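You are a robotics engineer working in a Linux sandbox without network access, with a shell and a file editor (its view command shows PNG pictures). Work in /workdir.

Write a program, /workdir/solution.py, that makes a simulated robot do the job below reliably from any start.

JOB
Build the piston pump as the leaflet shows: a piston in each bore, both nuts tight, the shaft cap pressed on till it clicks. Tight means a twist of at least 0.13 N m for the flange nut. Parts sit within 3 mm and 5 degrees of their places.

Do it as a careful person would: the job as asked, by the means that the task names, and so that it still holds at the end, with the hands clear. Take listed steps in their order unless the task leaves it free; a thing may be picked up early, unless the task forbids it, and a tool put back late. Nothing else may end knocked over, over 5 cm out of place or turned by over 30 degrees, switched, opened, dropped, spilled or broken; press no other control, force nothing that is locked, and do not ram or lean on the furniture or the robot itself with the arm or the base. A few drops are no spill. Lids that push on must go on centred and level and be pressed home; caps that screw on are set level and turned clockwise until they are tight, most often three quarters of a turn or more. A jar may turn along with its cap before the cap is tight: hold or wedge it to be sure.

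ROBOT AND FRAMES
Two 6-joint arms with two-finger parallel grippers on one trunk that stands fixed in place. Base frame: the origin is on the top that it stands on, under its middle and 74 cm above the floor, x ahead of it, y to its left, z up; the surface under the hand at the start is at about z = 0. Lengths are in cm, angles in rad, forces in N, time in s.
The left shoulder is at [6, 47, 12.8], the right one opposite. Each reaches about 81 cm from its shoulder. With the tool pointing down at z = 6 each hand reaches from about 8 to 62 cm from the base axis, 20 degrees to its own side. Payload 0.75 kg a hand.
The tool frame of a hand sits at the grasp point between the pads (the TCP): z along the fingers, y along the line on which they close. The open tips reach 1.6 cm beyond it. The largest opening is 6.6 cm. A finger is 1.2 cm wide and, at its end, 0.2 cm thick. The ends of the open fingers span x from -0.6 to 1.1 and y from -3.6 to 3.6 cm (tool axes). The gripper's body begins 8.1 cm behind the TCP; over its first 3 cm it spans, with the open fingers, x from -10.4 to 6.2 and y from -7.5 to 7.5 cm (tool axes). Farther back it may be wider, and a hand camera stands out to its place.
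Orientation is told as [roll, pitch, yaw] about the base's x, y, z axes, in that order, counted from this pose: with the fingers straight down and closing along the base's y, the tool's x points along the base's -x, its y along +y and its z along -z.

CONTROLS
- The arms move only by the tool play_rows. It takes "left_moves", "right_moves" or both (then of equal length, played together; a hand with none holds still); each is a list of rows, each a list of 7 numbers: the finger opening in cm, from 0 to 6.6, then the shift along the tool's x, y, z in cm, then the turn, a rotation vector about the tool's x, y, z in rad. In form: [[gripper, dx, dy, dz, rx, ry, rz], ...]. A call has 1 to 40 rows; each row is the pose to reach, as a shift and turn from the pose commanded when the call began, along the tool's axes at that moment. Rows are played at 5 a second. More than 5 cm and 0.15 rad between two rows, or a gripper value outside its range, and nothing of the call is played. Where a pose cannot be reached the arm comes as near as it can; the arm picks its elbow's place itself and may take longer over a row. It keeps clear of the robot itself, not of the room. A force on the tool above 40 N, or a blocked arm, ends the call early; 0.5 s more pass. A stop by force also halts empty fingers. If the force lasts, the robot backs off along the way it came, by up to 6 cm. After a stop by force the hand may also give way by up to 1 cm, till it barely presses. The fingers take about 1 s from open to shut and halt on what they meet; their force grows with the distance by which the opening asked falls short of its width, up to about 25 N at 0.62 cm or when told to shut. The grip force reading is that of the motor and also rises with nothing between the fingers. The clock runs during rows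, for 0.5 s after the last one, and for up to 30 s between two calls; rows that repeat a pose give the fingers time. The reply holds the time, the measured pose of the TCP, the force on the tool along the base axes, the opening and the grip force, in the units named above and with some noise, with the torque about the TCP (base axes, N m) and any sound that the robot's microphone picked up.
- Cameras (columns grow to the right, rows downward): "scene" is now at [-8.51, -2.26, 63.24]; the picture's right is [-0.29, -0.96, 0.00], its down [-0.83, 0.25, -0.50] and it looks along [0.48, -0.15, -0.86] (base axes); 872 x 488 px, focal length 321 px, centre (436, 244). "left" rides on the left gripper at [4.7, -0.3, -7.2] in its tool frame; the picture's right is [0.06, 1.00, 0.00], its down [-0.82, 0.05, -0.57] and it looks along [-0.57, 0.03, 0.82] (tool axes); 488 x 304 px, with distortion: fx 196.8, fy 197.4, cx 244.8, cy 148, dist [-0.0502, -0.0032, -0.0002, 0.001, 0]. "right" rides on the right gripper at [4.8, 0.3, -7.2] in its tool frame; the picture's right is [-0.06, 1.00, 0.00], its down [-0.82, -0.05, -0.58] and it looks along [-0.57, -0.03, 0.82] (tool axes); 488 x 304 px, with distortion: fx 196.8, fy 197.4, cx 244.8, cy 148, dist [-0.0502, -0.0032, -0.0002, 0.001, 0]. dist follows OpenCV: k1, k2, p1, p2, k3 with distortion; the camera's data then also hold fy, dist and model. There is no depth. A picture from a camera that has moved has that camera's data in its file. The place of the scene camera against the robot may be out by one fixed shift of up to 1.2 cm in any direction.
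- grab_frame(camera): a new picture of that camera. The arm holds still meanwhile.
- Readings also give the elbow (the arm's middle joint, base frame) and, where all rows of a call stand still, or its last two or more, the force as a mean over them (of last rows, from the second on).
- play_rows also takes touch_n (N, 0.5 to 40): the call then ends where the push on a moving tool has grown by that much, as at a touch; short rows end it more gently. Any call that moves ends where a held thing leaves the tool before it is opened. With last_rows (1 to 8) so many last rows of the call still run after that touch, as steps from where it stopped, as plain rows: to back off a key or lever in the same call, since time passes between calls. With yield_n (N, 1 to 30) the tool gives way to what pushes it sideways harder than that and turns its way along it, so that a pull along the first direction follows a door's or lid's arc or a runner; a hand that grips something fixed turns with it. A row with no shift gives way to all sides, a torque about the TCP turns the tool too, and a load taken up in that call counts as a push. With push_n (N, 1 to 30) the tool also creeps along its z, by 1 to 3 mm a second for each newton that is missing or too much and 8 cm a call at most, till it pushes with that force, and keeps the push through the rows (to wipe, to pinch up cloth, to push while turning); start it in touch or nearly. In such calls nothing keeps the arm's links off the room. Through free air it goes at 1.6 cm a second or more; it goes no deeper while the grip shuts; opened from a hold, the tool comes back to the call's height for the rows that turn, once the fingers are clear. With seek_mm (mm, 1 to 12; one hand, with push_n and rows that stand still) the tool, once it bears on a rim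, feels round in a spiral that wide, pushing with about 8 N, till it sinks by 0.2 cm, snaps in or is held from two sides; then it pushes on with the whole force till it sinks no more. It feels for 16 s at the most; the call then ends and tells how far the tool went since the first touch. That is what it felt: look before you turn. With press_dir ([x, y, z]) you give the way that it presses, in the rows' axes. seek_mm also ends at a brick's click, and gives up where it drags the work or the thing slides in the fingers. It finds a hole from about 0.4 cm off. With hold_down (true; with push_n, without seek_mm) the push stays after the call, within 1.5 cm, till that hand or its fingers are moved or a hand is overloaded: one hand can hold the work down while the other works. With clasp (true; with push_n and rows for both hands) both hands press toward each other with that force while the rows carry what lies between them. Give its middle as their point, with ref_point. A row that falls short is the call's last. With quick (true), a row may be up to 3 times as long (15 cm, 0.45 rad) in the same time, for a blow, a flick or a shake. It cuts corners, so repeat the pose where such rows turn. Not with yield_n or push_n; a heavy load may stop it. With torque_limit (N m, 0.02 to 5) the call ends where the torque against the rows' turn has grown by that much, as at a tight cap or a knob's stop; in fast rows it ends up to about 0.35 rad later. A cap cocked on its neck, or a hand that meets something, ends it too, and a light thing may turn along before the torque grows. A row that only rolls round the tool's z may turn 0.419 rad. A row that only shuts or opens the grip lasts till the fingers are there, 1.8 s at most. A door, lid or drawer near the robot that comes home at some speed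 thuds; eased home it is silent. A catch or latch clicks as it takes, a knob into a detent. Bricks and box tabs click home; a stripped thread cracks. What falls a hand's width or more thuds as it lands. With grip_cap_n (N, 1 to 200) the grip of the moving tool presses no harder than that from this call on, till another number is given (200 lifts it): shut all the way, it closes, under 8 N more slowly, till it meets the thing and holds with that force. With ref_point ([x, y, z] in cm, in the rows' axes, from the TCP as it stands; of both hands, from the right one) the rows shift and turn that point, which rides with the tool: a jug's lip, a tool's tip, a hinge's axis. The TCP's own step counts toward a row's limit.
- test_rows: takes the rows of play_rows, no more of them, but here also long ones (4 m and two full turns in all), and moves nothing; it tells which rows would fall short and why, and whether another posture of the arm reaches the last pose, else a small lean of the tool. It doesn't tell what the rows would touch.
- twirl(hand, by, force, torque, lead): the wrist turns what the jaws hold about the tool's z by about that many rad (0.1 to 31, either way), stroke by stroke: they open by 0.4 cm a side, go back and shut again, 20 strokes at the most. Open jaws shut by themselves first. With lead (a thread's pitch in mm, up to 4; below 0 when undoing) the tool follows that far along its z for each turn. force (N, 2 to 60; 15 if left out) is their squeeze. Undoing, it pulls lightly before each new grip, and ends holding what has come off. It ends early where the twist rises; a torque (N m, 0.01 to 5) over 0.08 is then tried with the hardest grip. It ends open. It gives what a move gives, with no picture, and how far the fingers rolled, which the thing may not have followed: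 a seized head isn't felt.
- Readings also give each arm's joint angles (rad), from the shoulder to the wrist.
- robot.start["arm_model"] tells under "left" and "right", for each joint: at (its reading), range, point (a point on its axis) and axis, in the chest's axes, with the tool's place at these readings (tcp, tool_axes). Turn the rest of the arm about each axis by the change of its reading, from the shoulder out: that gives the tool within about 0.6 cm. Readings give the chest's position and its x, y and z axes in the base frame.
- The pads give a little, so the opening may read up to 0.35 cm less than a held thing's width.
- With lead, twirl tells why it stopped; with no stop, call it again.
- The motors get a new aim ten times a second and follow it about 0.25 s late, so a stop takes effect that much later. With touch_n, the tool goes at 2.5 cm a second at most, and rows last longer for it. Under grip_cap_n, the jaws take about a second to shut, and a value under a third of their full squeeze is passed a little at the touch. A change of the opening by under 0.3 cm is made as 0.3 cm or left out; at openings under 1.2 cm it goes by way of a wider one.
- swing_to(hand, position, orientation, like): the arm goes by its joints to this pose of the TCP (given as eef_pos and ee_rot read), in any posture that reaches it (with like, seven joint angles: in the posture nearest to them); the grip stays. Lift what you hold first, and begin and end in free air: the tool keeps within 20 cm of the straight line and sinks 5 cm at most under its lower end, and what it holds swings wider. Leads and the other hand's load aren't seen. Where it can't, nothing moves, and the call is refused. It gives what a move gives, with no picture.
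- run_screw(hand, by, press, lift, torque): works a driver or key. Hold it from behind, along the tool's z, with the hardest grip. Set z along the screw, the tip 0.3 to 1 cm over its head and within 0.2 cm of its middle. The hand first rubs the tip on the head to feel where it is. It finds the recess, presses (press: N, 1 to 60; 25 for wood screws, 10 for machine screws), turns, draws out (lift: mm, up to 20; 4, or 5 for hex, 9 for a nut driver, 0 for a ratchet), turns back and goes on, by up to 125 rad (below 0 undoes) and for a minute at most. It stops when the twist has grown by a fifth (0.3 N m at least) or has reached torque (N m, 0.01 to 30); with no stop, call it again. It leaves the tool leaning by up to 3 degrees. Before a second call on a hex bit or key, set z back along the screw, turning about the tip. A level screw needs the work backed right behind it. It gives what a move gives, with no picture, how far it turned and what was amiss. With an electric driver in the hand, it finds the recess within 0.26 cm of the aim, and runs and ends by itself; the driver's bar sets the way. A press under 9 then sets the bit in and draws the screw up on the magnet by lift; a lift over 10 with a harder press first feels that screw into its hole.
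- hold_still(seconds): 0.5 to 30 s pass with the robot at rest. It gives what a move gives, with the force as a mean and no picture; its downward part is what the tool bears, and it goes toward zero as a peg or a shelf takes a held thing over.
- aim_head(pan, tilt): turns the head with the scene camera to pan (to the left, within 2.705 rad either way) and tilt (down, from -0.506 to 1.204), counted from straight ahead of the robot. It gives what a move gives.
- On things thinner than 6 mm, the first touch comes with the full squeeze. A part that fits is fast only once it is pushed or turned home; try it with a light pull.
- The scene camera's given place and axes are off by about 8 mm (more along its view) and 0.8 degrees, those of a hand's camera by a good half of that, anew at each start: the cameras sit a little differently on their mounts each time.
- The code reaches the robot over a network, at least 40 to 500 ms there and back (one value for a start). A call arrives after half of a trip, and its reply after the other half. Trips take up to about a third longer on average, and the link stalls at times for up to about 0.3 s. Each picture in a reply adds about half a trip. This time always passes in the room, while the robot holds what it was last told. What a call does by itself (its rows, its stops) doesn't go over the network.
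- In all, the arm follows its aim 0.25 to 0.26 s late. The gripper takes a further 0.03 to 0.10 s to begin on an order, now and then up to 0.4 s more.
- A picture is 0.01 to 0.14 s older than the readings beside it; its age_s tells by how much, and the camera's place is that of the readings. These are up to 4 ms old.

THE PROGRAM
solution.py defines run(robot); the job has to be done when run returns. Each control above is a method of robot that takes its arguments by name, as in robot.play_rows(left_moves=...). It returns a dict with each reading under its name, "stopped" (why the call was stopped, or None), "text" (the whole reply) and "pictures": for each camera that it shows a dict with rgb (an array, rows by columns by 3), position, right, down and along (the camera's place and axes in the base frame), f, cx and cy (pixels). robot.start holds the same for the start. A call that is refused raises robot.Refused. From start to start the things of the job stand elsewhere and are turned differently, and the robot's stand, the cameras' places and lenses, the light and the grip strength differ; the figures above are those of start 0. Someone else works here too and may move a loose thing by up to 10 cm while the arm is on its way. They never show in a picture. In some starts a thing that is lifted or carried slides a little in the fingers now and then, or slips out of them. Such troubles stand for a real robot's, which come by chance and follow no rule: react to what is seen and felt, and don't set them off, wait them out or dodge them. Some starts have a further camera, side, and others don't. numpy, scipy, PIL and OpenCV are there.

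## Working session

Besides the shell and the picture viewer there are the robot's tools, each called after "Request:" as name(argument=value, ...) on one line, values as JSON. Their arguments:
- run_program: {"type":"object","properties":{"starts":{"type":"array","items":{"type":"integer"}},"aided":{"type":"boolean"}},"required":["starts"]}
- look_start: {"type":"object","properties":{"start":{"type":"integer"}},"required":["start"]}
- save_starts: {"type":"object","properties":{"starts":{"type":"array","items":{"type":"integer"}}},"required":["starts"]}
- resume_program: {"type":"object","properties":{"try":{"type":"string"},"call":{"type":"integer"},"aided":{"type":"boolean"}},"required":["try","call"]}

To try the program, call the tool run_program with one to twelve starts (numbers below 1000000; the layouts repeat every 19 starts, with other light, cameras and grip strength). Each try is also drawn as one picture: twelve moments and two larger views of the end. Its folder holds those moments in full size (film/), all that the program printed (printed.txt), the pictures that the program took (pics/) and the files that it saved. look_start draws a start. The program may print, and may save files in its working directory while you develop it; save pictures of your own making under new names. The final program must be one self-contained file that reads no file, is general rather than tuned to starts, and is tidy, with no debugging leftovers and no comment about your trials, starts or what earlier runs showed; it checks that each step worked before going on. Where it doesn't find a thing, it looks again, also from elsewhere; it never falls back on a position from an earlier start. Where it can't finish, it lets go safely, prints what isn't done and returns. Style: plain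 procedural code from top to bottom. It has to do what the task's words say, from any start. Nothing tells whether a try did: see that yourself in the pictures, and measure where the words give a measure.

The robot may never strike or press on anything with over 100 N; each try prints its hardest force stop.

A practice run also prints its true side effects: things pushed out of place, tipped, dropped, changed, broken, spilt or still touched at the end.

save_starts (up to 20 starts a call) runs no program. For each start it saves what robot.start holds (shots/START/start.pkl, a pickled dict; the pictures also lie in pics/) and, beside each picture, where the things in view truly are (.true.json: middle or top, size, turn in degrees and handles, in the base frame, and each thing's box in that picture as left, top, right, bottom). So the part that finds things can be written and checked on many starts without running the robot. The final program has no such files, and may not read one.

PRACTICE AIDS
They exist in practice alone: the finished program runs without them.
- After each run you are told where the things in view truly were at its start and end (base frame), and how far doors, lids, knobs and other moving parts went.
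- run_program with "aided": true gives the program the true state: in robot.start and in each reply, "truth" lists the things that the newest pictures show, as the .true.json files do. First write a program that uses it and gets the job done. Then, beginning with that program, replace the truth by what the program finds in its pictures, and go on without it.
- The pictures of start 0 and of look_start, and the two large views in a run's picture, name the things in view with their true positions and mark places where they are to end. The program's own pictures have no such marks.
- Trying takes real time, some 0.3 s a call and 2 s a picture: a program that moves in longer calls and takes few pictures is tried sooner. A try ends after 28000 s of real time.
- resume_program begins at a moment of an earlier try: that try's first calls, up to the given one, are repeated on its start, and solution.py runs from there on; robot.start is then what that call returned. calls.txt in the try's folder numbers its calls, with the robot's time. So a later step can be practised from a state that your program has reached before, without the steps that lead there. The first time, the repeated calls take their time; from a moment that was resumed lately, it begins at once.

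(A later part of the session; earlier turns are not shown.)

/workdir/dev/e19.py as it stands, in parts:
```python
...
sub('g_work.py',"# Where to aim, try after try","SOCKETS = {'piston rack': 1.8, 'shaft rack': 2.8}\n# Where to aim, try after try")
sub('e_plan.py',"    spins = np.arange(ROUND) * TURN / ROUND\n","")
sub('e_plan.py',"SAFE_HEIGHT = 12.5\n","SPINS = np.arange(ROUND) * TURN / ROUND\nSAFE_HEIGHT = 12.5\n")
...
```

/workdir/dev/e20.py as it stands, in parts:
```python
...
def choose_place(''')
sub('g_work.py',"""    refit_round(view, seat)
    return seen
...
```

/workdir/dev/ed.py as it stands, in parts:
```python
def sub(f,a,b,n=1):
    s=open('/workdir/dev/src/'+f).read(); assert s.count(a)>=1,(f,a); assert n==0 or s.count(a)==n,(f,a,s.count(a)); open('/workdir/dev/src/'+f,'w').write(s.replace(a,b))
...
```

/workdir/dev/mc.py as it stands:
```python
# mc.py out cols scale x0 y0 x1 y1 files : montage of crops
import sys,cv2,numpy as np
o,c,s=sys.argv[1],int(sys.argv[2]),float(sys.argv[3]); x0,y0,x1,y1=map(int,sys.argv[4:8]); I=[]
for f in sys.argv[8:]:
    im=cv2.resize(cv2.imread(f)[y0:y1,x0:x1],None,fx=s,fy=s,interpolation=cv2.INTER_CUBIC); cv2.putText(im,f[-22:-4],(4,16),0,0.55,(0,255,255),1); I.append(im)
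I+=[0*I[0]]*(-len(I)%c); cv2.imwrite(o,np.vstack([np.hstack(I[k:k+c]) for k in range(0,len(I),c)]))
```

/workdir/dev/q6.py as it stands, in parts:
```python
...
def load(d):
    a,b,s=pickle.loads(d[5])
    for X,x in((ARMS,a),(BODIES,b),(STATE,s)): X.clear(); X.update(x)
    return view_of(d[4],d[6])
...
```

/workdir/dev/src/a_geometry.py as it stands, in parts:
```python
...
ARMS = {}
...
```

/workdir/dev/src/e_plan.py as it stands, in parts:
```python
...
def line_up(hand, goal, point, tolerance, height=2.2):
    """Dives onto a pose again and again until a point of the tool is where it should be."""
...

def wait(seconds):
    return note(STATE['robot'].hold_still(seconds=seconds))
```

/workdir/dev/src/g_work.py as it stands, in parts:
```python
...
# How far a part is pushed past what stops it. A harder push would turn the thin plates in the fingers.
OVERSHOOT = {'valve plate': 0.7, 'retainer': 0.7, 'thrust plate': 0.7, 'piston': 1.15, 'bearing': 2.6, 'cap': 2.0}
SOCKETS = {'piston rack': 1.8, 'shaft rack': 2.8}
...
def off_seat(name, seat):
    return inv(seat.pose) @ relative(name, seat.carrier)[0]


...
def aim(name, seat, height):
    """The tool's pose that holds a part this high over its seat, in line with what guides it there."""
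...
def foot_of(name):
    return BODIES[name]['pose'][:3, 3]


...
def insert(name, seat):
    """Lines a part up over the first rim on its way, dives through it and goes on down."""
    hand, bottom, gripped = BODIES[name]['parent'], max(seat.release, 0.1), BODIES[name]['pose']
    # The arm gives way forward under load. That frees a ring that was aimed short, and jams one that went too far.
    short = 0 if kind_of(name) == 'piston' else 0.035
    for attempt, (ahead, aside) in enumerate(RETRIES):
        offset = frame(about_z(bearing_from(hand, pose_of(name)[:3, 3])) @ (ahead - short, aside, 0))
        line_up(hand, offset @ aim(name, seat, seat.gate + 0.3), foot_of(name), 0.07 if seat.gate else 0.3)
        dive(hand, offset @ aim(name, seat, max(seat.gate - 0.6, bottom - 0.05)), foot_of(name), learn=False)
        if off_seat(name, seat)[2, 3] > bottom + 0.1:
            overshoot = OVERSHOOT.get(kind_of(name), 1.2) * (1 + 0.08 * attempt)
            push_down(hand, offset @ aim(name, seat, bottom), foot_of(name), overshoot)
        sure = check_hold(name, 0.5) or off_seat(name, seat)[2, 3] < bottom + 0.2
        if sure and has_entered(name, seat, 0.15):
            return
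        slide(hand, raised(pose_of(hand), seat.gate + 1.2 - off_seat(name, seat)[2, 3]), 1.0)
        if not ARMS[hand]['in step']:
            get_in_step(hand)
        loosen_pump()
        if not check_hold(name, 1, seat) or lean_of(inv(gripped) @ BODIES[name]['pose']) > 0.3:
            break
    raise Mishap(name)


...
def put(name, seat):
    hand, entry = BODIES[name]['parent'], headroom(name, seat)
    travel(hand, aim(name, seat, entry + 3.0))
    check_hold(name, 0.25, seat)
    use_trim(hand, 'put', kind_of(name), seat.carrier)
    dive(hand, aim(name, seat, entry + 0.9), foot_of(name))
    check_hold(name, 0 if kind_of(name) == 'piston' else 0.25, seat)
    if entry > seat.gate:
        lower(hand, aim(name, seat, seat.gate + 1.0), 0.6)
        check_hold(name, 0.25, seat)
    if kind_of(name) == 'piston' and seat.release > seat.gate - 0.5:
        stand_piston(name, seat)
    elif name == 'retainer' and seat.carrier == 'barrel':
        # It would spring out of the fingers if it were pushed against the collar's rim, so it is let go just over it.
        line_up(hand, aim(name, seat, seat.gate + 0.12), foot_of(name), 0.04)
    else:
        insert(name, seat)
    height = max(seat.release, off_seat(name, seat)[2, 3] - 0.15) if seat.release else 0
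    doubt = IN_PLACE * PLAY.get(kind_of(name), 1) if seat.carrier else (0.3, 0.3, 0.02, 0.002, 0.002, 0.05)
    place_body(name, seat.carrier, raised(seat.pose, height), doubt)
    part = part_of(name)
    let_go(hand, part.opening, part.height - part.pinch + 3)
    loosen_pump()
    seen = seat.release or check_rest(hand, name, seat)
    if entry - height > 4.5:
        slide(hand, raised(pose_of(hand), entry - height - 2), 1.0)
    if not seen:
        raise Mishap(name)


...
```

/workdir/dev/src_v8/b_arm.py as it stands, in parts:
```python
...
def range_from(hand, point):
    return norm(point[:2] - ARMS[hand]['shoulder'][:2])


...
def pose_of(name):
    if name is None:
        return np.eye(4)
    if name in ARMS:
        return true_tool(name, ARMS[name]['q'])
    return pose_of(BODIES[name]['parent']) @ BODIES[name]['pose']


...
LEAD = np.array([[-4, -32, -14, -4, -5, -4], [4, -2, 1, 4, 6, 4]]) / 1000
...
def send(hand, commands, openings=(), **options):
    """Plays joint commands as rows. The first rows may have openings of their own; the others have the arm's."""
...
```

```bash
cd /workdir/dev; cat src/f_search.py; cat tr.sh; cat lib.py; cat p21.py
```

```text
# ---------------------------------------------------------------- looking round

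# Places to look from: distance from the shoulder, and angle toward the middle.
LOOKOUTS = ((24, 15), (24, 55), (24, 90), (40, 62), (42, 38), (42, 14))
MORE_LOOKOUTS = ((38, 85), (30, 115), (30, -20), (52, 55), (54, 25))
HIGH = 36
FLAT = (0.3, 0.3, 0.05, 0.015, 0.015, 0.1)
LEANING = (0.4, 0.4, 0.8, 0.15, 0.15, 0.1)
LEANS = {'valve plate': (0, 0.35, 0.7), 'retainer': (0, 0.35, 0.7), 'thrust plate': (0, 0.35, 0.7),
         'piston': (1.51, 1.2), 'shaft': (TURN / 4, 1.3)}


def lookout(hand, distance, degrees):
    shoulder = ARMS[hand]['shoulder']
    heading = -np.sign(shoulder[1]) * np.radians(degrees)
    position = (*shoulder[:2] + polar(min(distance, 42), heading), HIGH)
    return tool_pose(position, heading, np.clip((distance - 30) / 45, 0, 0.55))


def look_at(point, height, turn=0.0):
    """Takes a picture of a place from about this high over it, with the hand that has the better view."""
    solids, points, choices = obstacles(), hull_points(OPEN), []
    for hand in HANDS:
        heading = bearing_from(hand, point) + turn
        for back, tilt, more in grid(np.arange(-3, 37, 3), TILTS, (0, 8)):
            tool = tool_pose(point + (*polar(-back, heading), height + more), heading, tilt)
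            _, down, ahead = moved(inv(tool @ MOUNTS[hand]), point)
            cost = 0.1 * np.hypot(down, ahead) + 4 * abs(np.arctan2(down, ahead) + 0.2) + tilt + 0.4 * (hand != STATE['busy'])
            if not choices or cost < min(choices, key=lambda choice: choice[0])[0]:
                choices.append((cost + awkwardness(hand, tool, 0, points, solids), hand, tool))
    _, hand, tool = min(choices, key=lambda choice: choice[0])
    ARMS[hand]['opening'] = OPEN
    travel(hand, tool)
    return look(hand)


def views_of_leads(names, tried):
    """Closer pictures of the places where something like these things was seen, while the things are missing."""
    while True:
        leads = [(merit, name, *point) for merit, name, point in STATE['leads']
                 if name in names and name not in BODIES and not is_near(point, tried, 5) and not is_taken(point, name)]
        if not leads or len(tried) > 11:
            return
        _, name, *point = max(leads)
        tried.append(np.array(point))
        yield look_at(tried[-1], 24 if name in PAINTED else 16)


def views_round(point, names):
    """Pictures of a place and its surroundings, and then of all the table."""
    tried = []
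    for offset in ((0, 0), (9, 0), (-9, 0), (0, 12), (0, -12)) if point is not None else ():
        yield look_at(point * (1, 1, 0) + (*offset, 0), 24)
        yield from views_of_leads(names, tried)
    for hand in sorted(HANDS, key=lambda hand: hand != STATE['busy']):
        for place in MORE_LOOKOUTS + LOOKOUTS:
            yield from views_of_leads(names, tried)
            travel(hand, lookout(hand, *place))
            yield look(hand)


def unexplained(view, height):
    """The view without the edges of known things, and without all that stands higher than this or hides it."""
    size, eye = view['valid'].shape, pose_of(view['camera'])[:3, 3]
    points = on_plane(view, np.mgrid[1.5:size[0]:4, 1.5:size[1]:4][::-1].reshape(2, -1).T, height)
    solids = np.concatenate([obstacles()[1:], solids_of([view['hand'] + ' fingers'], np.eye(4))])
    free = in_work_area(points) & (norm((points - eye)[:, :2], axis=1) < 1.3 * eye[2])
    free &= ~np.concatenate([hidden(some, eye, solids, 0, 0.1) for some in np.array_split(points, 8)])
    mask = cv2.resize(free.reshape(-1, int(np.ceil((size[1] - 1.5) / 4))).astype(np.uint8), size[::-1])
    for name in filter(shape_of, BODIES):
        edges, pose = visible_edges(view, name)[0], relative(name, view['camera'])[0]
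        dashes = np.stack([project(view, moved(pose, edges[:, :3] + reach * edges[:, 3:])) for reach in (-0.45, 0.45)], 1)
        cv2.polylines(mask, dashes.round().astype(np.int32), False, 0, 3)
    return {**view, 'fields': {0: view['fields'][0] * mask[..., None]}}


def corners_of(name):
    return np.vstack(pieces_of(shape_of_kind(name), 'edge'))[:, :3]


def leaning(name, lean):
    """A part's pose when it leans this much with its middle over the origin, and the edges that it then shows from above."""
    pose = frame(rotation=(0, lean, 0)) @ upright(z=-part_of(name).height / 2)
    place_body(name, None, pose, np.zeros(6))
    eye = moved(inv(pose), np.array([0, 0, 50]))
    edges, own = edges_of(name, eye), solids_of([name], pose)
    drop_body(name)
    pose = raised(pose, -moved(pose, corners_of(name))[:, 2].min())
    edges = edges[~hidden(edges[:, :3], eye, own, 0.08, -0.01)]
    edges = carried(pose, edges if lean > 1 else circles_of(edges))
    edges = edges[np.abs(edges[:, 5]) < 0.8]
    gaps, spread = norm(edges[:, None, :2] - edges[:, :2], axis=2), [0]
    while len(spread) < 45 and gaps[spread].min(0).max() > 0.2:
        spread.append(gaps[spread].min(0).argmax())
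    return pose, edges[spread]


def piston_colours(view, pose, spots):
    """From 0 to 1: how clearly the picture shows a white streak that ends in a brass head at each spot."""
    marks = moved(pose, np.vstack([grid((0,), (0, -1, 1), (0.4, 1.2, 2.0, 2.8)), (0, 0, 3.8), (0, 0, 4.4)]))
    image = cv2.GaussianBlur(view['image'], (0, 0), 1.0)
    colours = np.concatenate([sample(image, project(view, seen_at(view, marks, some))) for some in np.array_split(spots, 1 + len(spots) // 9000)])
    white = colours[:, :12].min(2).reshape(-1, 3, 4)
    streak = np.clip((white[:, 0] - white[:, 1:].max(1)) / 45, -1, 1).mean(1)
    brass = (colours[:, 12:, 0] - colours[:, 12:, 2]) / (colours[:, 12:, 0] + colours[:, 12:, 2] + 20)
    return np.clip(streak, 0, 1) * np.clip(brass.mean(1) / 0.42, 0, 1) ** 2


def facing(view, lean, spots):
    """From 0 to 1: how well a leaning part would face the camera at each spot. Seen edge on, any line would do for it."""
    foot, top = seen_at(view, np.array([(0, 0, 0), about_y(lean * (lean < 1))[:, 2]]), spots).transpose(1, 0, 2)
    return np.clip(((foot - top) * foot).sum(1) / norm(foot, axis=1) * 5 - 2.8, 0, 1)


def fallen_guesses(view, name, near=None):
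    """Poses in which a part may have come to rest, the likeliest first."""
    found = []
    for heights in ((0, 1.2), (3, 4)):
        bare = unexplained(view, heights[-1] + 0.7)
        busy = cv2.blur((norm(bare['fields'][0], axis=2) > 0.7).astype(np.float32), (19, 19))[::2, ::2] > 0.12
        for lean in LEANS.get(kind_of(name), (0, 0.4, TURN / 4)):
            pose, edges = leaning(name, lean)
            yaws = np.arange(0, TURN, TURN / (28 if lean > 1 else 10)) if lean else [0]
            for height in heights:
                points = on_plane(view, 2 * np.argwhere(busy)[:, ::-1], height + edges[:, 2].mean()) - (0, 0, edges[:, 2].mean())
                points = points if near is None else points[norm((points - near)[:, :2], axis=1) < 3.5]
                if not len(points):
                    continue
                spots = np.c_[np.repeat(points, len(yaws), 0), np.tile(yaws, len(points))]
                likeness = piston_colours(view, pose, spots) if kind_of(name) == 'piston' else facing(view, lean, spots)
                spots, likeness = spots[likeness > 0.2], likeness[likeness > 0.2]
                scores = agreement(bare, edges, spots, 1.0) * np.sqrt(likeness)
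                for _ in range(4):
                    if scores.max(initial=0) > 0.12:
                        spot = spots[scores.argmax()]
                        found.append((scores.max() - 0.02 * height - 0.05 * abs(np.sin(2 * lean)), upright(*spot) @ pose))
                        scores[norm(spots[:, :2] - spot[:2], axis=1) < 1.5] = 0
    return sorted(found, key=lambda guess: -guess[0])


def middle_of(name, pose):
    return moved(pose, np.array([0, 0, part_of(name).height / 2]))


def about_middle(name, doubt):
    pose = pose_of(name)
    return about(inv(pose) @ frame(middle_of(name, pose)), doubt)


def enter_fallen(name, pose, doubt):
    place_body(name, None, pose, np.full(6, 1e-3))
    loosen(name, about_middle(name, doubt))
    loosen(name, (0, 0, 0, 0, 0, 0.1 * (part_of(name).symmetry < ROUND)))


def could_rest(name, pose):
    """Whether a fitted pose is near the seat that it was tried on, or else on something and not inside it."""
    if BODIES[name]['parent']:
        return abs((pose - pose_of(name))[2, 3]) < 0.7
    return -0.35 < clearance(moved(pose, corners_of(name)), obstacles([name])) < 0.7


def choose_place(view, name, places, least):
    """Enters a part that is missing at the likeliest of some places, if the picture shows it at any of them.
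    Each place is a function that enters the part, with its arguments and a weight."""
    best, bar, before = None, 7, evidence(view)
    for weight, place, *arguments in places:
        place(name, *arguments)
        found = best_fit(view, name)
        if found['merit'] > least and found['share'] > 0.25:
            score = weight * (evidence_with(view, name, found) - before)
            if score > bar and could_rest(name, pose_of(view['camera']) @ found['pose']):
                best, bar = (place, arguments, found), score + 2
        drop_body(name)
    if best:
        place, arguments, found = best
        place(name, *arguments)
        take_in(name, view['camera'], found['pose'], found['cov'])
    return best is not None


def roughness(view, name, height):
    """How grooved the shaft looks from this height up. Its foot is splined."""
    points = moved(relative(name, view['camera'])[0], grid((-0.3, 0, 0.3), (-0.3, 0, 0.3), height + np.linspace(0, 1.8, 9)))
    return np.abs(sample(cv2.Laplacian(view['image'].mean(2), -1), project(view, points)[None])).mean()


def find_fallen(view, name, point):
    """Enters a part that lies near a point in a close picture: flat on what is under it, or else leaning anyhow."""
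    edges = np.vstack(pieces_of(shape_of_kind(name), 'edge'))
    edges, guesses, flat, askew = edges[edges[:, 2] > 0], fallen_guesses(view, name, point), [], []
    for score, pose in guesses[:10]:
        spun = [pose @ upright(yaw=spin) for spin in np.arange(0, TURN / part_of(name).symmetry, 0.08)]
        pose = max(spun, key=lambda turned: agreement(view, carried(turned, edges), np.zeros((1, 4)), 1.0)[0])
        if score > 0.6 * guesses[0][0]:
            askew.append((0.7 if kind_of(name) in SLIM else 0.9, enter_fallen, pose, LEANING))
            if abs(np.sin(2 * lean_of(pose))) < 0.2 and abs(clearance(moved(pose, corners_of(name)), obstacles())) < 0.3:
                flat.append((1, enter_fallen, pose, FLAT))
    found = choose_place(view, name, flat + askew, 0.42)
    if found and name == 'shaft' and roughness(view, name, 8.6) > roughness(view, name, 0.4):
        enter_fallen(name, pose_of(name) @ frame((0, 0, 10.8), (np.pi, 0, 0)), FLAT)
    return found


def hunt(view, name, tried):
    """Looks for a part that has fallen. It counts as found when two close pictures from different sides agree."""
    for score, pose in fallen_guesses(view, name)[:20]:
        point = middle_of(name, pose)
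        if score > 0.25 and not is_near(point, tried, 3):
            tried.append(point)
            for turn in (0, 0.9, -0.9):
                view = look_at(point, 8, turn)
                survey(view)
                if name in BODIES and track(view, name, about_middle(name, FLAT if kind_of(name) in SLIM else LEANING)):
                    return True
                lose(name)
                if not find_fallen(view, name, point):
                    break
    lose(name)
    return False


def find_on_seat(view, name, seat):
    """Looks for a part on the way into its seat, at any height. Near the top it may lean."""
    if name in BODIES:
        lose(name)
    refit_round(view, seat)
    top = seat.gate - 0.3
    places = [(1, place_body, seat.carrier, raised(seat.pose, height), GUIDED if seat.release and height < top or not height else PERCHED)
              for height in np.linspace(0, top, 1 + int(np.ceil(top)))]
    return choose_place(view, name, places, 0.42)


def rack_of(name):
    return next((rack for rack, parts in RACKS.items() if name in parts), None)


def find(name, seat=None):
    """Finds a thing that is missing: one that was not seen yet, was moved, or has fallen."""
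    rack, last, tried = rack_of(name), STATE['last_seen'].get(name), []
    if seat and last is not None and is_near(last, [seat_pose(seat)[:3, 3]], 5):
        top = seat_pose(seat)[:3, 3] + (0, 0, part_of(name).height)
        if any(find_on_seat(look_at(top, seat.gate + 4, turn), name, seat) for turn in (0, 0.8)):
            return
    for view in views_round(last, (name, rack)):
        survey(view)
        if name in BODIES:
            return
        if rack in BODIES and choose_place(view, name, [(1, place_body, rack, frame(RACKS[rack][name]), IN_RACK)], 0.55):
            return
        if (rack in BODIES or name not in (*STATE['stock'], *PAINTED)) and hunt(view, name, tried):
            STATE['stock'].discard(name)
            return
    raise Stuck(f'the {name} was not found')


def look_round():
    """Finds the base, the racks, the loose parts and the leaflet."""
    views = []
    for hand in HANDS:
        fit(view_of(hand, STATE['robot'].start['pictures'][hand]), hand + ' fingers')
        start = pose_of(hand)
        rising = [within_reach(hand, raised(start, height)) for height in np.linspace(0, max(1, HIGH - start[2, 3]), 6)[1:]]
        follow(hand, timed(hand, through([ARMS[hand]['q'], *rising, motor_angles(hand, lookout(hand, 26, 0))]), 3.0))
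        get_in_step(hand)
    for hand in HANDS:
        for place in LOOKOUTS:
            follow(hand, timed(hand, through([ARMS[hand]['q'], motor_angles(hand, lookout(hand, *place))]), 3.0))
            views.append(look(hand))
            survey(views[-1])
        follow(hand, timed(hand, through([ARMS[hand]['q'], motor_angles(hand, lookout(hand, 26, 0))]), 3.0))
    if 'base' not in BODIES:
        find('base')
        views.append(look_at(pose_of('base')[:3, 3], 30))
    face_base(views)
    find_leaflet(views)
    for name in LANDMARKS:
        if name not in BODIES:
            find(name)


#!/bin/bash
# tr.sh run first last [nofit]: trace lines between call numbers
python3 - "$@" <<'P'
import sys,re
run,a,b=sys.argv[1],int(sys.argv[2]),int(sys.argv[3]); n=0
for l in open('/workdir/runs/%s/trace.txt'%run):
    m=re.match(r'\s*(look|dive|lower|travel|grip|pushed|S|STOPPED) (\d+)',l)
    if m: n=int(m[2])
    if a<=n<=b and not(len(sys.argv)>4 and re.match(r'\s*fit (%s)'%('.' if sys.argv[4]=='all' else sys.argv[4]),l)): print(re.sub(r' +',' ',l.rstrip())[:150])
P
import glob,pickle,types,sys,time,json
exec(compile(''.join(open(f).read() for f in sorted(glob.glob('/workdir/dev/src/*.py'))),'src','exec'))
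np.set_printoptions(precision=3,suppress=True,linewidth=220)
def overlay(view,names,S=3,col=((255,0,255),(0,255,255),(0,255,0),(0,0,255),(255,255,0))):
    im=cv2.resize(np.clip(view['image'],0,255).astype(np.uint8),None,fx=S,fy=S,interpolation=cv2.INTER_CUBIC)[...,::-1].copy()
    for k,n in enumerate(names):
        e,_=visible_edges(view,n)
        for u in project(view,moved(inv(pose_of(view['camera']))@pose_of(n),e[:,:3])): cv2.circle(im,tuple(np.round(((u+.5)*S-.5)*16).astype(int).tolist()),int(5*S+2),col[k%len(col)],-1,cv2.LINE_AA,4)
    return im
def sheet(ims,cols,f):
    ims=ims+[0*ims[0]]*(-len(ims)%cols); cv2.imwrite(f,np.vstack([np.hstack(ims[k:k+cols]) for k in range(0,len(ims),cols)]))
def reset(start):
    ARMS.clear(); BODIES.clear(); STATE.clear(); begin(types.SimpleNamespace(start=start))
_S={}
def states(run):
    if run not in _S: _S.clear(); _S[run]=pickle.load(open('/workdir/runs/%s/states.pkl'%run,'rb'))
    return _S[run]
def st(run,n):
    hand,chain,blob,pic=states(run)[n]; a,b,s=pickle.loads(blob)
    for D,d in((ARMS,a),(BODIES,b),(STATE,s)): D.clear(); D.update(d)
    STATE.setdefault('leads',[]); return view_of(hand,pic)
def crop(view,im,name,size=300,S=3,z=None):
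    p=moved(inv(pose_of(view['camera']))@pose_of(name),np.array([0,0,part_of(name).height/2 if z is None else z])); u=(project(view,p)*S).astype(int)
    im=cv2.copyMakeBorder(im,size,size,size,size,0); u=np.clip(u,0,np.array(im.shape[1::-1])-2*size)+size
    return im[u[1]-size//2:u[1]+size//2,u[0]-size//2:u[0]+size//2].copy()
def label(im,t): cv2.putText(im,t,(3,14),0,0.45,(0,255,255),1); return im
def sup_overlay(view,name,pose,S=6,edges=None):
    e=visible_edges(view,name)[0] if edges is None else edges
    px,nm,_=linearised(view,e,pose); off,cl=nearest_edges(view,px,nm,1.5); w=cl*np.exp(-(off/0.9)**2)
    im=cv2.resize(np.clip(view['image']*1.25,0,255).astype(np.uint8),None,fx=S,fy=S,interpolation=cv2.INTER_CUBIC)[...,::-1].copy()
    for u,x in zip(px,w): cv2.circle(im,tuple(np.round(((u+.5)*S-.5)*16).astype(int).tolist()),30,(255*(1-x),255*x,255*(1-x)),-1,cv2.LINE_AA,4)
    return im
def main(robot):
    begin(robot); look_round(); steps(0,2); seat=STEPS[3][3]
    for k in range(5):
        try:
            if 'retainer' not in BODIES: find('retainer',seat)
            carry('retainer',seat); o=twist(off_seat('retainer',seat)); STATE.setdefault('R',[]).append((round(float(o[2]),2),round(float(lean_of(off_seat('retainer',seat))),2)))
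            carry('retainer',Seat('plate rack',frame(RACKS['plate rack']['retainer'],(0,0,0.3*k)),0.7))
        except Mishap as m: recover(m.args[0])
    _ev('RESULT',STATE['R'])
```

```bash
cd /workdir/dev; cat ins.py; ls /workdir/runs | tr '\n' ' '; for r in 050 051 052; do python3 ins.py $r retainer; done 2>&1 | cut -c1-200 | head -80
```

```text
import sys,re,glob
for f in sorted(glob.glob('/workdir/runs/%s_start*/trace.txt'%sys.argv[1])):
    out=None
    for l in open(f):
        if l.startswith('PUT'):
            out=[f.split('/')[-2][9:],l[4:14]] if re.search(sys.argv[2],l) else None; D=[]
        if out is None: continue
        m=re.match(r'\s*dive (\d+) \[(.*?)\]',l)
        if m: D.append((m[1],m[2].split()))
        m=re.match(r'\s*lower (\d+) \[(.*?)\] lag \[(.*?)\] \[(.*?)\]',l)
        if m:
            if D: out.append('@%s n%d gate[%s]'%(D[-1][0],len(D),' '.join(D[-1][1]))); D=[]
            out.append('%.0f'%float(m[3].split()[2]))
        m=re.match(r'\s*pushed \d+ left (\S+)',l)
        if m: out.append('L'+m[1])
        m=re.match(r'\s*tilt (\S+)',l)
        if m: out.append('t'+m[1])
        m=re.match(r'\s*rests .*\[(.*)\]',l)
        if m or 'MISHAP' in l: print(' '.join(out),'R',' '.join(m[1].split()) if m else 'MISHAP'); out=None
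002_start18 003_start0 004_start0 005_start0 005_start5 006_start0 007_start0 007_start18 007_start4 007_start6 007_start9 008_start0 009_start0 010_start0 011_start0 012_start0 013_start0 014_start0 015_start0 016_start0 017_start0 018_start0 019_start0 020_start0 021_start0 022_start0 023_start0 024_start0 025_start0 026_start0 027_start0 028_start0 029_start0 030_start0 031_start0 032_start0 033_start0 034_start0 035_start0 036_start0 037_start0 038_start0 039_start0 040_start0 041_start0 042_start0 043_start0 044_start0 045_start0 046_start0 047_start0 048_start0 049_start0 050_start0 050_start1 050_start10 050_start2 050_start3 050_start4 050_start5 050_start7 050_start8 050_start9 051_start11 051_start12 051_start13 051_start14 051_start15 051_start16 051_start17 051_start18 051_start21 051_start23 051_start29 051_start6 052_start13 052_start16 052_start29 052_start6 053_start0 053_start15 053_start9 054_start16 055_start18 055_start2 055_start4 055_start6 0 retainer b R 0.02 0.05 0.09 0.02 -0. -0.
1 retainer b R 0.01 0.14 0.09 0.01 0. 0.
10 retainer b R 0. -0.02 0.07 0.02 -0. 0.
3 retainer b @116 n3 gate[0.7 0.1 4.4] 2 5 8 11 12 L0.11 R -0. 0.16 0.07 -0. 0. 0.
5 retainer b @114 n4 gate[-0.7 0.2 3.8] 3 6 9 10 L-0.02 R 0.03 0.02 0.09 0.01 -0.01 0.
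7 retainer b @112 n3 gate[1.1 1.3 4.2] 4 8 11 12 L0.25 R 0.01 0.1 0.07 -0.01 -0. -0.01
8 retainer b @116 n4 gate[1. -0.4 3.9] 3 6 8 9 L-0.07 R 0.11 0.19 0.32 -0.11 0.1 0.
8 retainer b R 0.05 0.11 0.08 0.01 -0. -0.01
9 retainer b @121 n4 gate[1.7 0.6 4.9] 4 8 10 12 L0.17 R 0. 0. 0.07 0. 0.01 0.01
11 retainer b R 0.02 0.11 0.07 -0. 0.01 0.01
12 retainer b R 0.01 0.05 0.06 -0. 0.01 0.
14 retainer b R 0.11 0.05 0.11 0. -0. -0.
15 retainer b R -0.08 0.02 0.06 0. 0. 0.
18 retainer b @178 n3 gate[0.3 -0.7 3.] 2 5 7 L0.02 @188 n4 gate[0.8 0.2 3.3] 2 5 7 9 L0.01 R 0.11 -0.16 0.3 0.15 0.07 -0.
18 retainer b @210 n3 gate[0.2 -0.2 3.4] 3 6 6 L-0.15 R 0.02 -0.06 0.08 -0. 0. 0.
21 retainer b R 0. -0. 0.09 0.01 0. 0.
23 retainer b R -0.04 -0.02 0.06 -0.01 0.01 -0.
13 retainer b R 0.04 -0.11 0.07 0. -0. 0.02
16 retainer b R MISHAP
29 retainer b @119 n3 gate[-0.4 0.4 4.1] 4 7 L0.32 @127 n3 gate[-0.5 0.2 3.8] 3 5 7 7 L0.03 @139 n5 gate[-0.2 -0.8 2.6] 1 2 L-0.08 R 0.01 0.07 0.08 0.01 0. -0.01
```

```bash
cd /workdir/dev; grep -n -A28 "PUT retainer" ../runs/052_start16/trace.txt | grep -v "fit ev" | sed 's/  */ /g' | cut -c1-150 | head -40; echo ------; grep -n -A40 "PUT retainer" ../runs/054_start16/trace.txt | grep -v "fit " | sed 's/  */ /g'| cut -c1-150 | head -60
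```

```text
313:PUT retainer barrel [ 0. 0. 4.9 -0. -0. -2.69]
314-!! STOPPED 108 stopped in row 7 (left hand): the held thing left the tool; the commanded pose is now the 
315-!! TEXT heard: thud
316-!! MISHAP retainer ['travel', 'follow', 'send'] [42.69 11.44 13.13]
317-== checkpoint mishap108 call 108 t 213.1 cpu 21
318- fit LOSE retainer
319- grip 109 1.2 -> width 1.19 force 0.1
320- slide 110 [42.76 11.47 19.61]
321- LOOK AT [42.69 11.44 0. ] 24 0
322- travel 112 left [36.23 17.71 24. ] miss [ 0.04 0.01 -0.1 ] t 219.4
323- look 113 left
324- fit plate rack 0.77/0.97 [-0.08 -0.1 -0.03 -0. 0. 0. ]
326- fit retainer 0.08/0.96 [ 0.16 0.08 0. -0. 0. -0.01]
328- fit retainer 0.76/0.13 [ 0.19 0.27 0.11 -0.02 0.02 0.17]
329- fit retainer 0.81/0.11 [ 0.27 0.25 0.07 -0.01 0.01 -0.02]
330- fit retainer 0.81/0.10 [ 0.3 0.16 0.02 0. -0.01 -0.23]
331- fit retainer 0.61/0.11 [ 0.29 0.09 -0. -0.02 -0.03 -0.07]
332- fit retainer 0.74/0.12 [ 0.3 -0.03 0.07 0.01 0.02 0.25]
333- LOOK AT [51.69 11.44 0. ] 24 0
334- travel 114 left [42.22 18.81 24. ] miss [-0.12 0.03 -0.12] t 222.2
335- look 115 left
336- fit plate rack 0.72/0.85 [ 0. -0.04 -0.07 -0. 0. 0. ]
338- fit retainer 0.10/1.00 [ 0.22 -0.02 -0.04 0. 0. 0.02]
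340- fit retainer 0.93/0.05 [-0.32 -0.02 0. -0.01 -0.02 0. ]
341- fit retainer 0.87/0.07 [-0.31 0.02 0.01 -0. -0.01 -0.13]
------
65:PUT retainer barrel [0. 0. 4.9 0. 0. 2.69]
66- travel 127 left [28.57 -4.92 14.66] miss [ 0.01 -0.05 0.12] t 251.9
67- look 128 left
73- hold True [-0.44 0.01 -1.57 -0.35 0.17 -2.22]
74- dive 129 [-0.5 0.5 0.8] rot [ 8. 3. -1.] n 1 trim [ -1. 8. -12. 0. 12. -0.]
75- look 130 left
81- hold True [-0.44 0.01 -1.57 -0.35 0.17 -2.22]
82- dive 131 [-0.4 -0.2 0.4] rot [-8. -5. 3.] n 2 trim [-1. 5. -6. 1. 3. -2.]
83- dive 132 [ 0.9 -0.2 4.2] rot [6. 2. 0.] n 2 trim [-1. 5. -6. 1. 3. -2.]
84- lower 133 [28.58 -4.92 11.61] lag [ 0.9 -0.2 3.5] [1.4, 0.0, 8.2]
85- lower 134 [28.57 -4.97 11.45] lag [ 1.4 -0.6 5.4] [1.4, -1.6, 9.0]
86- lower 135 [28.59 -4.96 11.34] lag [ 2.3 -0.6 5.9] [-0.6, -2.2, 8.9]
87- lower 136 [28.59 -4.95 11.31] lag [ 3.1 -0.8 6.7] [1.2, -3.7, 8.9]
88- pushed 136 left 0.06 [ 1.4 -0.3 0.6]
89- look 137 left
97- hold True [-0.38 -0.03 -1.28 -0.32 0.03 -2.22]
98- slide 138 [28.58 -4.89 12.26]
99- look 139 left
105- hold True [-0.38 -0.03 -1.25 -0.32 0.01 -2.22]
```

```bash
cd /workdir/dev; python3 - <<'E'
import re,glob
for f in sorted(glob.glob('/workdir/runs/055_start*/trace.txt')):
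    print(f); on=False
    for l in open(f):
        l=re.sub(' +',' ',l.rstrip())
        if l.startswith('TAKE retainer'): print('  ',l)
        if l.startswith('PUT retainer barrel'): on=True; D=[]
        if on:
            m=re.match(r'\s*dive (\d+) \[(.*?)\] rot \[(.*?)\]',l)
            if m: D.append(m[1]+':'+m[2])
            if l.startswith(' hold'): H=l
            if 'rests' in l or 'MISHAP' in l: print('     ',len(D),D[-1],H,l); on=False
        if 'rests collar' in l: print('  ',l)
E
```

```text
/workdir/runs/055_start18/trace.txt
    rests collar [-0.03 0.04 0.03 0. 0.02 0.01]
   TAKE retainer right tilt 0.00 [ 29.31 -25.96 2.4 ]
      6 158: 0.3 -0.1 0.7  hold True [-0.35 -0.01 -1.43 -0.01 -0. 1.2 ]  rests retainer [ 0.09 0.05 0.31 0.09 -0.06 0.01]
   TAKE retainer right tilt 0.00 [18.46 -2.45 9.84]
   TAKE retainer right tilt 0.00 [ 29.3 -25.97 2.41]Traceback (most recent call last):
  File "<stdin>", line 12, in <module>
IndexError: list index out of range
```

```bash
cd /workdir/dev; cat ed.py; cat > e21.py <<'E'
from ed import *
sub('g_work.py', """    elif name == 'retainer' and seat.carrier == 'barrel':
        # It would spring out of the fingers if it were pushed against the collar's rim, so it is let go just over it.
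        line_up(hand, aim(name, seat, seat.gate + 0.12), foot_of(name), 0.04)
""", "")
sub('g_work.py', """        if off_seat(name, seat)[2, 3] > bottom + 0.1:
            overshoot""", """        if off_seat(name, seat)[2, 3] > bottom + 0.1 and name == 'retainer':
            sway(hand, 0.16)
        elif off_seat(name, seat)[2, 3] > bottom + 0.1:
            overshoot""")
sub('g_work.py', "'valve plate': 0.7, 'retainer': 0.7, ", "'valve plate': 0.7, ")
sub('e_plan.py', """def wait(seconds):""", """def sway(hand, width):
    \"\"\"Swings the arm this far to either side, so that a ring which bears lightly on a rim can find its way in.\"\"\"
    arm = ARMS[hand]
    swing = (width / range_from(hand, pose_of(hand)[:3, 3]) + LEAD[1, 0]) * np.eye(6)[0]
    send(hand, [arm['command'] + share * swing for share in np.interp(np.arange(1, 23), (0, 5, 15, 22), (0, 1, -1, 0.4))])


def wait(seconds):""")
E
PYTHONPATH=. python3 e21.py; python3 und.py; ./tr.sh 055_start6 60 100 'zzz' | grep -v "fit ev" | head -90
```

```text
def sub(f,a,b,n=1):
    s=open('/workdir/dev/src/'+f).read(); assert s.count(a)>=1,(f,a); assert n==0 or s.count(a)==n,(f,a,s.count(a)); open('/workdir/dev/src/'+f,'w').write(s.replace(a,b))
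def between(f,a,b,new):
    s=open('/workdir/dev/src/'+f).read(); i=s.index(a); j=s.index(b,i) if b else len(s); open('/workdir/dev/src/'+f,'w').write(s[:i]+new+s[j:])
unused ['run', 'fit_pistons']
long [791, 1364, 1491, 1689, 1836]
 dive 60 [-0.1 0.4 0. ] rot [-2. -1. 0.] n 2 trim [ 1. -1. 4. 2. -4. 0.]
 grip 61 0 -> width 5.63 force 33.0
 slide 62 [ 28.57 -44.49 8.12]
 look 63 right
 fit valve plate 0.67/1.00 [-0.01 0.04 0.05 0. 0.02 0. ]
 fit valve plate 0.67/1.00 [-0.02 0.04 0.05 0. 0.02 0. ]
 fit valve plate 0.68/1.00 [-0.01 0.04 0.05 -0. 0.02 0. ]
 hold True [-0.37 0.01 -1.7 -0.01 0.02 0.9 ]
PUT valve plate base [0. 0. 4. 0. 0. 0.]
 travel 64 right [46.43 -9.85 10.28] miss [ 0.17 -0.21 -0.82] t 117.7
 look 65 right
 fit base 0.69/0.51 [-0.03 0.12 0.13 0.01 -0. 0. ]
 fit valve plate 0.66/0.99 [-0. 0. -0. -0. 0. -0.]
 fit valve plate 0.65/0.99 [-0.02 -0.01 -0.02 -0. -0.01 -0. ]
 fit valve plate 0.66/0.99 [-0.02 -0.01 -0.02 -0. -0.02 -0. ]
 hold True [-0.37 0.01 -1.7 -0.02 0.02 0.9 ]
 dive 66 [0.1 1.5 0.9] rot [0. 0. 1.] n 1 trim [-3. -0. 3. 1. -2. -5.]
 look 67 right
 fit base 0.68/0.52 [ 0.04 0.03 0.02 0. -0. 0. ]
 fit valve plate 0.66/0.99 [-0. -0. -0. -0. -0. -0.]
 fit valve plate 0.68/0.99 [-0.03 0. 0.02 0. -0.01 -0. ]
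 fit valve plate 0.67/0.99 [-0.03 -0. 0.01 0.01 -0.02 -0. ]
 hold True [-0.37 0.01 -1.7 -0.02 0.01 0.9 ]
 dive 68 [-0.2 -0.3 0.7] rot [-2. 2. -1.] n 2 trim [-3. 2. 0. 1. -0. -4.]
 dive 69 [0. 0.1 0.8] rot [-6. 2. -2.] n 2 trim [-3. 2. 0. 1. -0. -4.]
 lower 70 [46.4 -9.88 5.99] lag [-0. 0.1 -0.8] [1.7, 2.9, 2.6]
 lower 71 [46.37 -9.86 5.81] lag [-0.2 0.4 0.4] [-9.5, -7.7, 1.5]
 pushed 71 left 0.03 [-0.2 0.4 0.3]
 look 72 right
 fit valve plate 0.81/0.91 [-0.03 0.01 0.01 0. -0.01 0. ]
 fit valve plate 0.81/0.91 [-0.03 0.01 0.01 0. -0.01 -0. ]
 fit valve plate 0.81/0.91 [-0.03 0.01 0.01 0. -0.01 0. ]
 hold True [-0.4 -0.01 -1.69 -0.02 0.01 0.9 ]
 grip 73 6.6 -> width 6.61 force 0.0
 slide 74 [46.49 -9.94 8.83]
 look 75 right
 fit base 0.66/0.70 [-0.02 0.02 0.06 0. 0. -0. ]
 fit valve plate 0.87/0.90 [-0.03 -0.01 0.02 -0.01 -0. 0. ]
 fit valve plate 0.88/0.90 [-0.03 -0.02 -0. -0.02 0. -0. ]
 fit base 0.67/0.70 [ 0. 0. 0. 0. 0. -0.]
 rests valve plate [-0.03 -0.01 0.01 -0.01 -0. 0. ]
== checkpoint s0 call 75 t 129.4 cpu 25
STEP 1 barrel
HAND OVER barrel
TAKE barrel right tilt 0.90 [60.97 1.33 -0. ]
 travel 76 right [54.41 -4.67 13.8 ] miss [0.1 0.1 0.35] t 147.4
 look 77 right
 fit right fingers 0.93/1.00 [ 0. 0. 0. -0. -0. -0.]
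 fit barrel 0.57/0.95 [ 0.08 -0.24 -0.06 -0. 0. 0. ]
 fit barrel 0.58/0.95 [ 0.08 -0.24 -0.06 -0. 0. 0.01]
 travel 78 right [60.87 1.24 9.83] miss [ 0.04 0.01 -0.17] t 149.5
 dive 79 [-0.4 -1. 1.7] rot [3. 2. 4.] n 1 trim [-0. 4. -2. 11. -2. -9.]
 look 80 right
 fit right fingers 0.93/1.00 [-0. 0. 0. -0. -0. 0.]
 fit barrel 0.52/0.92 [-0.08 -0.03 0. -0. 0.01 0. ]
 fit barrel 0.53/0.92 [-0.1 -0.04 0.01 -0. 0.01 0. ]
 dive 81 [-0.6 0.8 -0. ] rot [-3. -2. 2.] n 2 trim [ -1. 5. -5. 10. 0. -11.]
 grip 82 0 -> width 5.74 force 32.9
 slide 83 [60.32 0.7 3.89]
 look 84 right
 fit barrel 0.58/1.00 [-0.03 -0.05 -0.01 -0.02 -0. 0. ]
 fit barrel 0.57/1.00 [-0.03 -0.05 -0.01 -0.02 -0. 0. ]
 fit barrel 0.59/1.00 [-0.03 -0.05 -0.01 -0.03 -0. 0.01]
 hold True [-2.6 -0.02 -2.61 -0.22 0.89 -0.41]
PUT barrel None [ 38. -28. 0. 0. 0. 1.8]
!! STOPPED 85 stopped in row 7 (right hand): the arm was blocked; the commanded pose is now the measured
 slide 86 [59.82 -0.39 7.95]
!! STOPPED 88 stopped in row 6 (right hand): the arm was blocked; the commanded pose is now the measured
 slide 89 [58.9 -1.78 7.56]
!! STOPPED 91 stopped in row 6 (right hand): the arm was blocked; the commanded pose is now the measured
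 slide 92 [58.23 -3.09 9.29]
 travel 92 right [ 38.32 -28.32 6.66] miss [-20.94 -24.77 -2.34] t 168.2
 look 93 right
 fit barrel 0.48/1.00 [-0. -0. -0.03 -0. 0. 0. ]
 fit barrel 0.50/1.00 [-0. 0. -0.03 -0. 0. 0. ]
 fit barrel 0.50/1.00 [-0.05 0.05 -0.1 0. 0.04 -0.02]
 hold True [-2.63 -0.03 -2.62 -0.22 0.89 -0.4 ]
!! STOPPED 94 stopped in row 4 (right hand): the arm was blocked; the commanded pose is now the measured
 dive 94 [272.3 103.3 -11.9] rot [ 483. 19. 1288.] n 0 trim [0. 0. 0. 0. 0. 0.]
 look 95 right
 fit base 0.53/0.11 [ 0.17 0.16 0.03 -0. 0. 0. ]
 fit barrel 0.13/1.00 [-0.02 0.03 0.07 0.01 0. -0. ]
 fit barrel 0.24/1.00 [-0.08 -0.01 0.1 0.02 -0. -0. ]
 fit barrel 0.46/1.00 [ 0.52 0.28 -1.31 -0.06 0.12 0. ]
 hold True [-3.3 -0.03 -3.89 -0.25 1.02 -0.39]
!! STOPPED 96 stopped in row 19 (right hand): the held thing left the tool; the commanded pose is now th
!! MISHAP barrel ['line_up', 'dive', 'send'] [ 47.13 -21.47 3.8 ]
== checkpoint mishap96 call 96 t 174.7 cpu 41
 fit LOSE barrel
 grip 97 3.1799999999999997 -> width 3.13 force 0.1
```

```bash
cd /workdir/dev; R=../runs/055_start6; ls $R/film | head -20; python3 mc.py /tmp/a.jpg 2 0.75 0 0 1080 672 $R/o077.jpg $R/o084.jpg $R/o093.jpg $R/o095.jpg; sed -n '84,97p' $R/calls.txt | cut -c1-200; python3 - <<'E'
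import pickle,numpy as np
L=pickle.load(open('/workdir/runs/055_start6/log.pkl','rb'))
for n in range(82,97):
    r=L[n][2]
    if 't' in r: print(n,L[n][0],r['right_eef_pos'],r['right_force'],r['right_joint angles'],r['right_elbow'])
E
```

```text
00_0s.png
01_19s.png
02_46s.png
03_71s.png
04_97s.png
05_118s.png
06_167s.png
07_202s.png
08_264s.png
09_314s.png
10_398s.png
11_464s.png
84 157.0 s grab_frame
85 159.2 s play_rows
86 160.3 s play_rows
87 161.2 s swing_to
88 163.0 s play_rows
89 164.2 s play_rows
90 165.1 s swing_to
91 166.9 s play_rows
92 168.2 s play_rows
93 168.2 s grab_frame
94 169.8 s play_rows
95 169.8 s grab_frame
96 174.7 s play_rows
97 176.1 s play_rows
82 play_rows [59.92, 2.66, 3.98] [-1.2, -0.6, 4.2] [0.747, 0.998, 0.0, 0.845, -0.031, 0.37, -0.077] [26.89, -27.71, 23.99]
83 play_rows [59.56, 2.16, 4.21] [1.1, 2.1, -10.6] [0.747, 0.991, 0.0, 0.819, -0.042, 0.468, -0.065] [26.82, -27.7, 24.28]
85 play_rows [59.45, 0.93, 6.88] [3.7, 2.9, -3.8] [0.738, 0.984, 0.0, 0.684, -0.035, 0.721, -0.098] [26.9, -28.0, 24.41]
86 play_rows [59.39, 0.78, 8.2] [3.7, 4.4, -9.7] [0.738, 0.981, 0.0, 0.642, -0.04, 0.78, -0.094] [26.9, -28.0, 24.52]
87 swing_to [59.21, 0.57, 7.29] [4.2, 3.6, -3.4] [0.738, 0.984, 0.0, 0.66, -0.042, 0.78, -0.094] [26.9, -28.0, 24.52]
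88 play_rows [58.65, -0.92, 6.25] [-8.8, -7.7, -6.5] [0.724, 0.981, 0.0, 0.661, -0.024, 0.866, -0.143] [27.2, -28.3, 24.51]
89 play_rows [58.62, -0.72, 7.74] [1.9, 3.1, -9.5] [0.728, 0.977, 0.0, 0.62, -0.03, 0.908, -0.141] [27.1, -28.2, 24.6]
90 swing_to [58.49, -0.85, 7.3] [-0.3, -0.8, -3.2] [0.728, 0.981, 0.0, 0.627, -0.03, 0.911, -0.141] [27.1, -28.2, 24.6]
91 play_rows [57.86, -2.28, 6.27] [-8.8, -8.2, -6.3] [0.714, 0.979, 0.0, 0.632, -0.012, 0.991, -0.194] [27.29, -28.5, 24.6]
92 play_rows [58.08, -2.16, 9.41] [-2.3, -0.6, -10.2] [0.716, 0.972, 0.0, 0.548, -0.019, 1.061, -0.187] [27.2, -28.52, 24.81]
94 play_rows [56.99, -3.54, 3.18] [-10.8, -9.7, -5.9] [0.691, 0.967, 0.0, 0.738, 0.061, 0.96, -0.314] [27.6, -29.09, 24.9]
96 play_rows [46.35, -22.25, 7.3] [-5.3, -0.6, 0.1] [0.243, 0.489, 0.0, 1.618, 0.876, 1.21, -2.012] [24.8, -42.41, 36.49]
```

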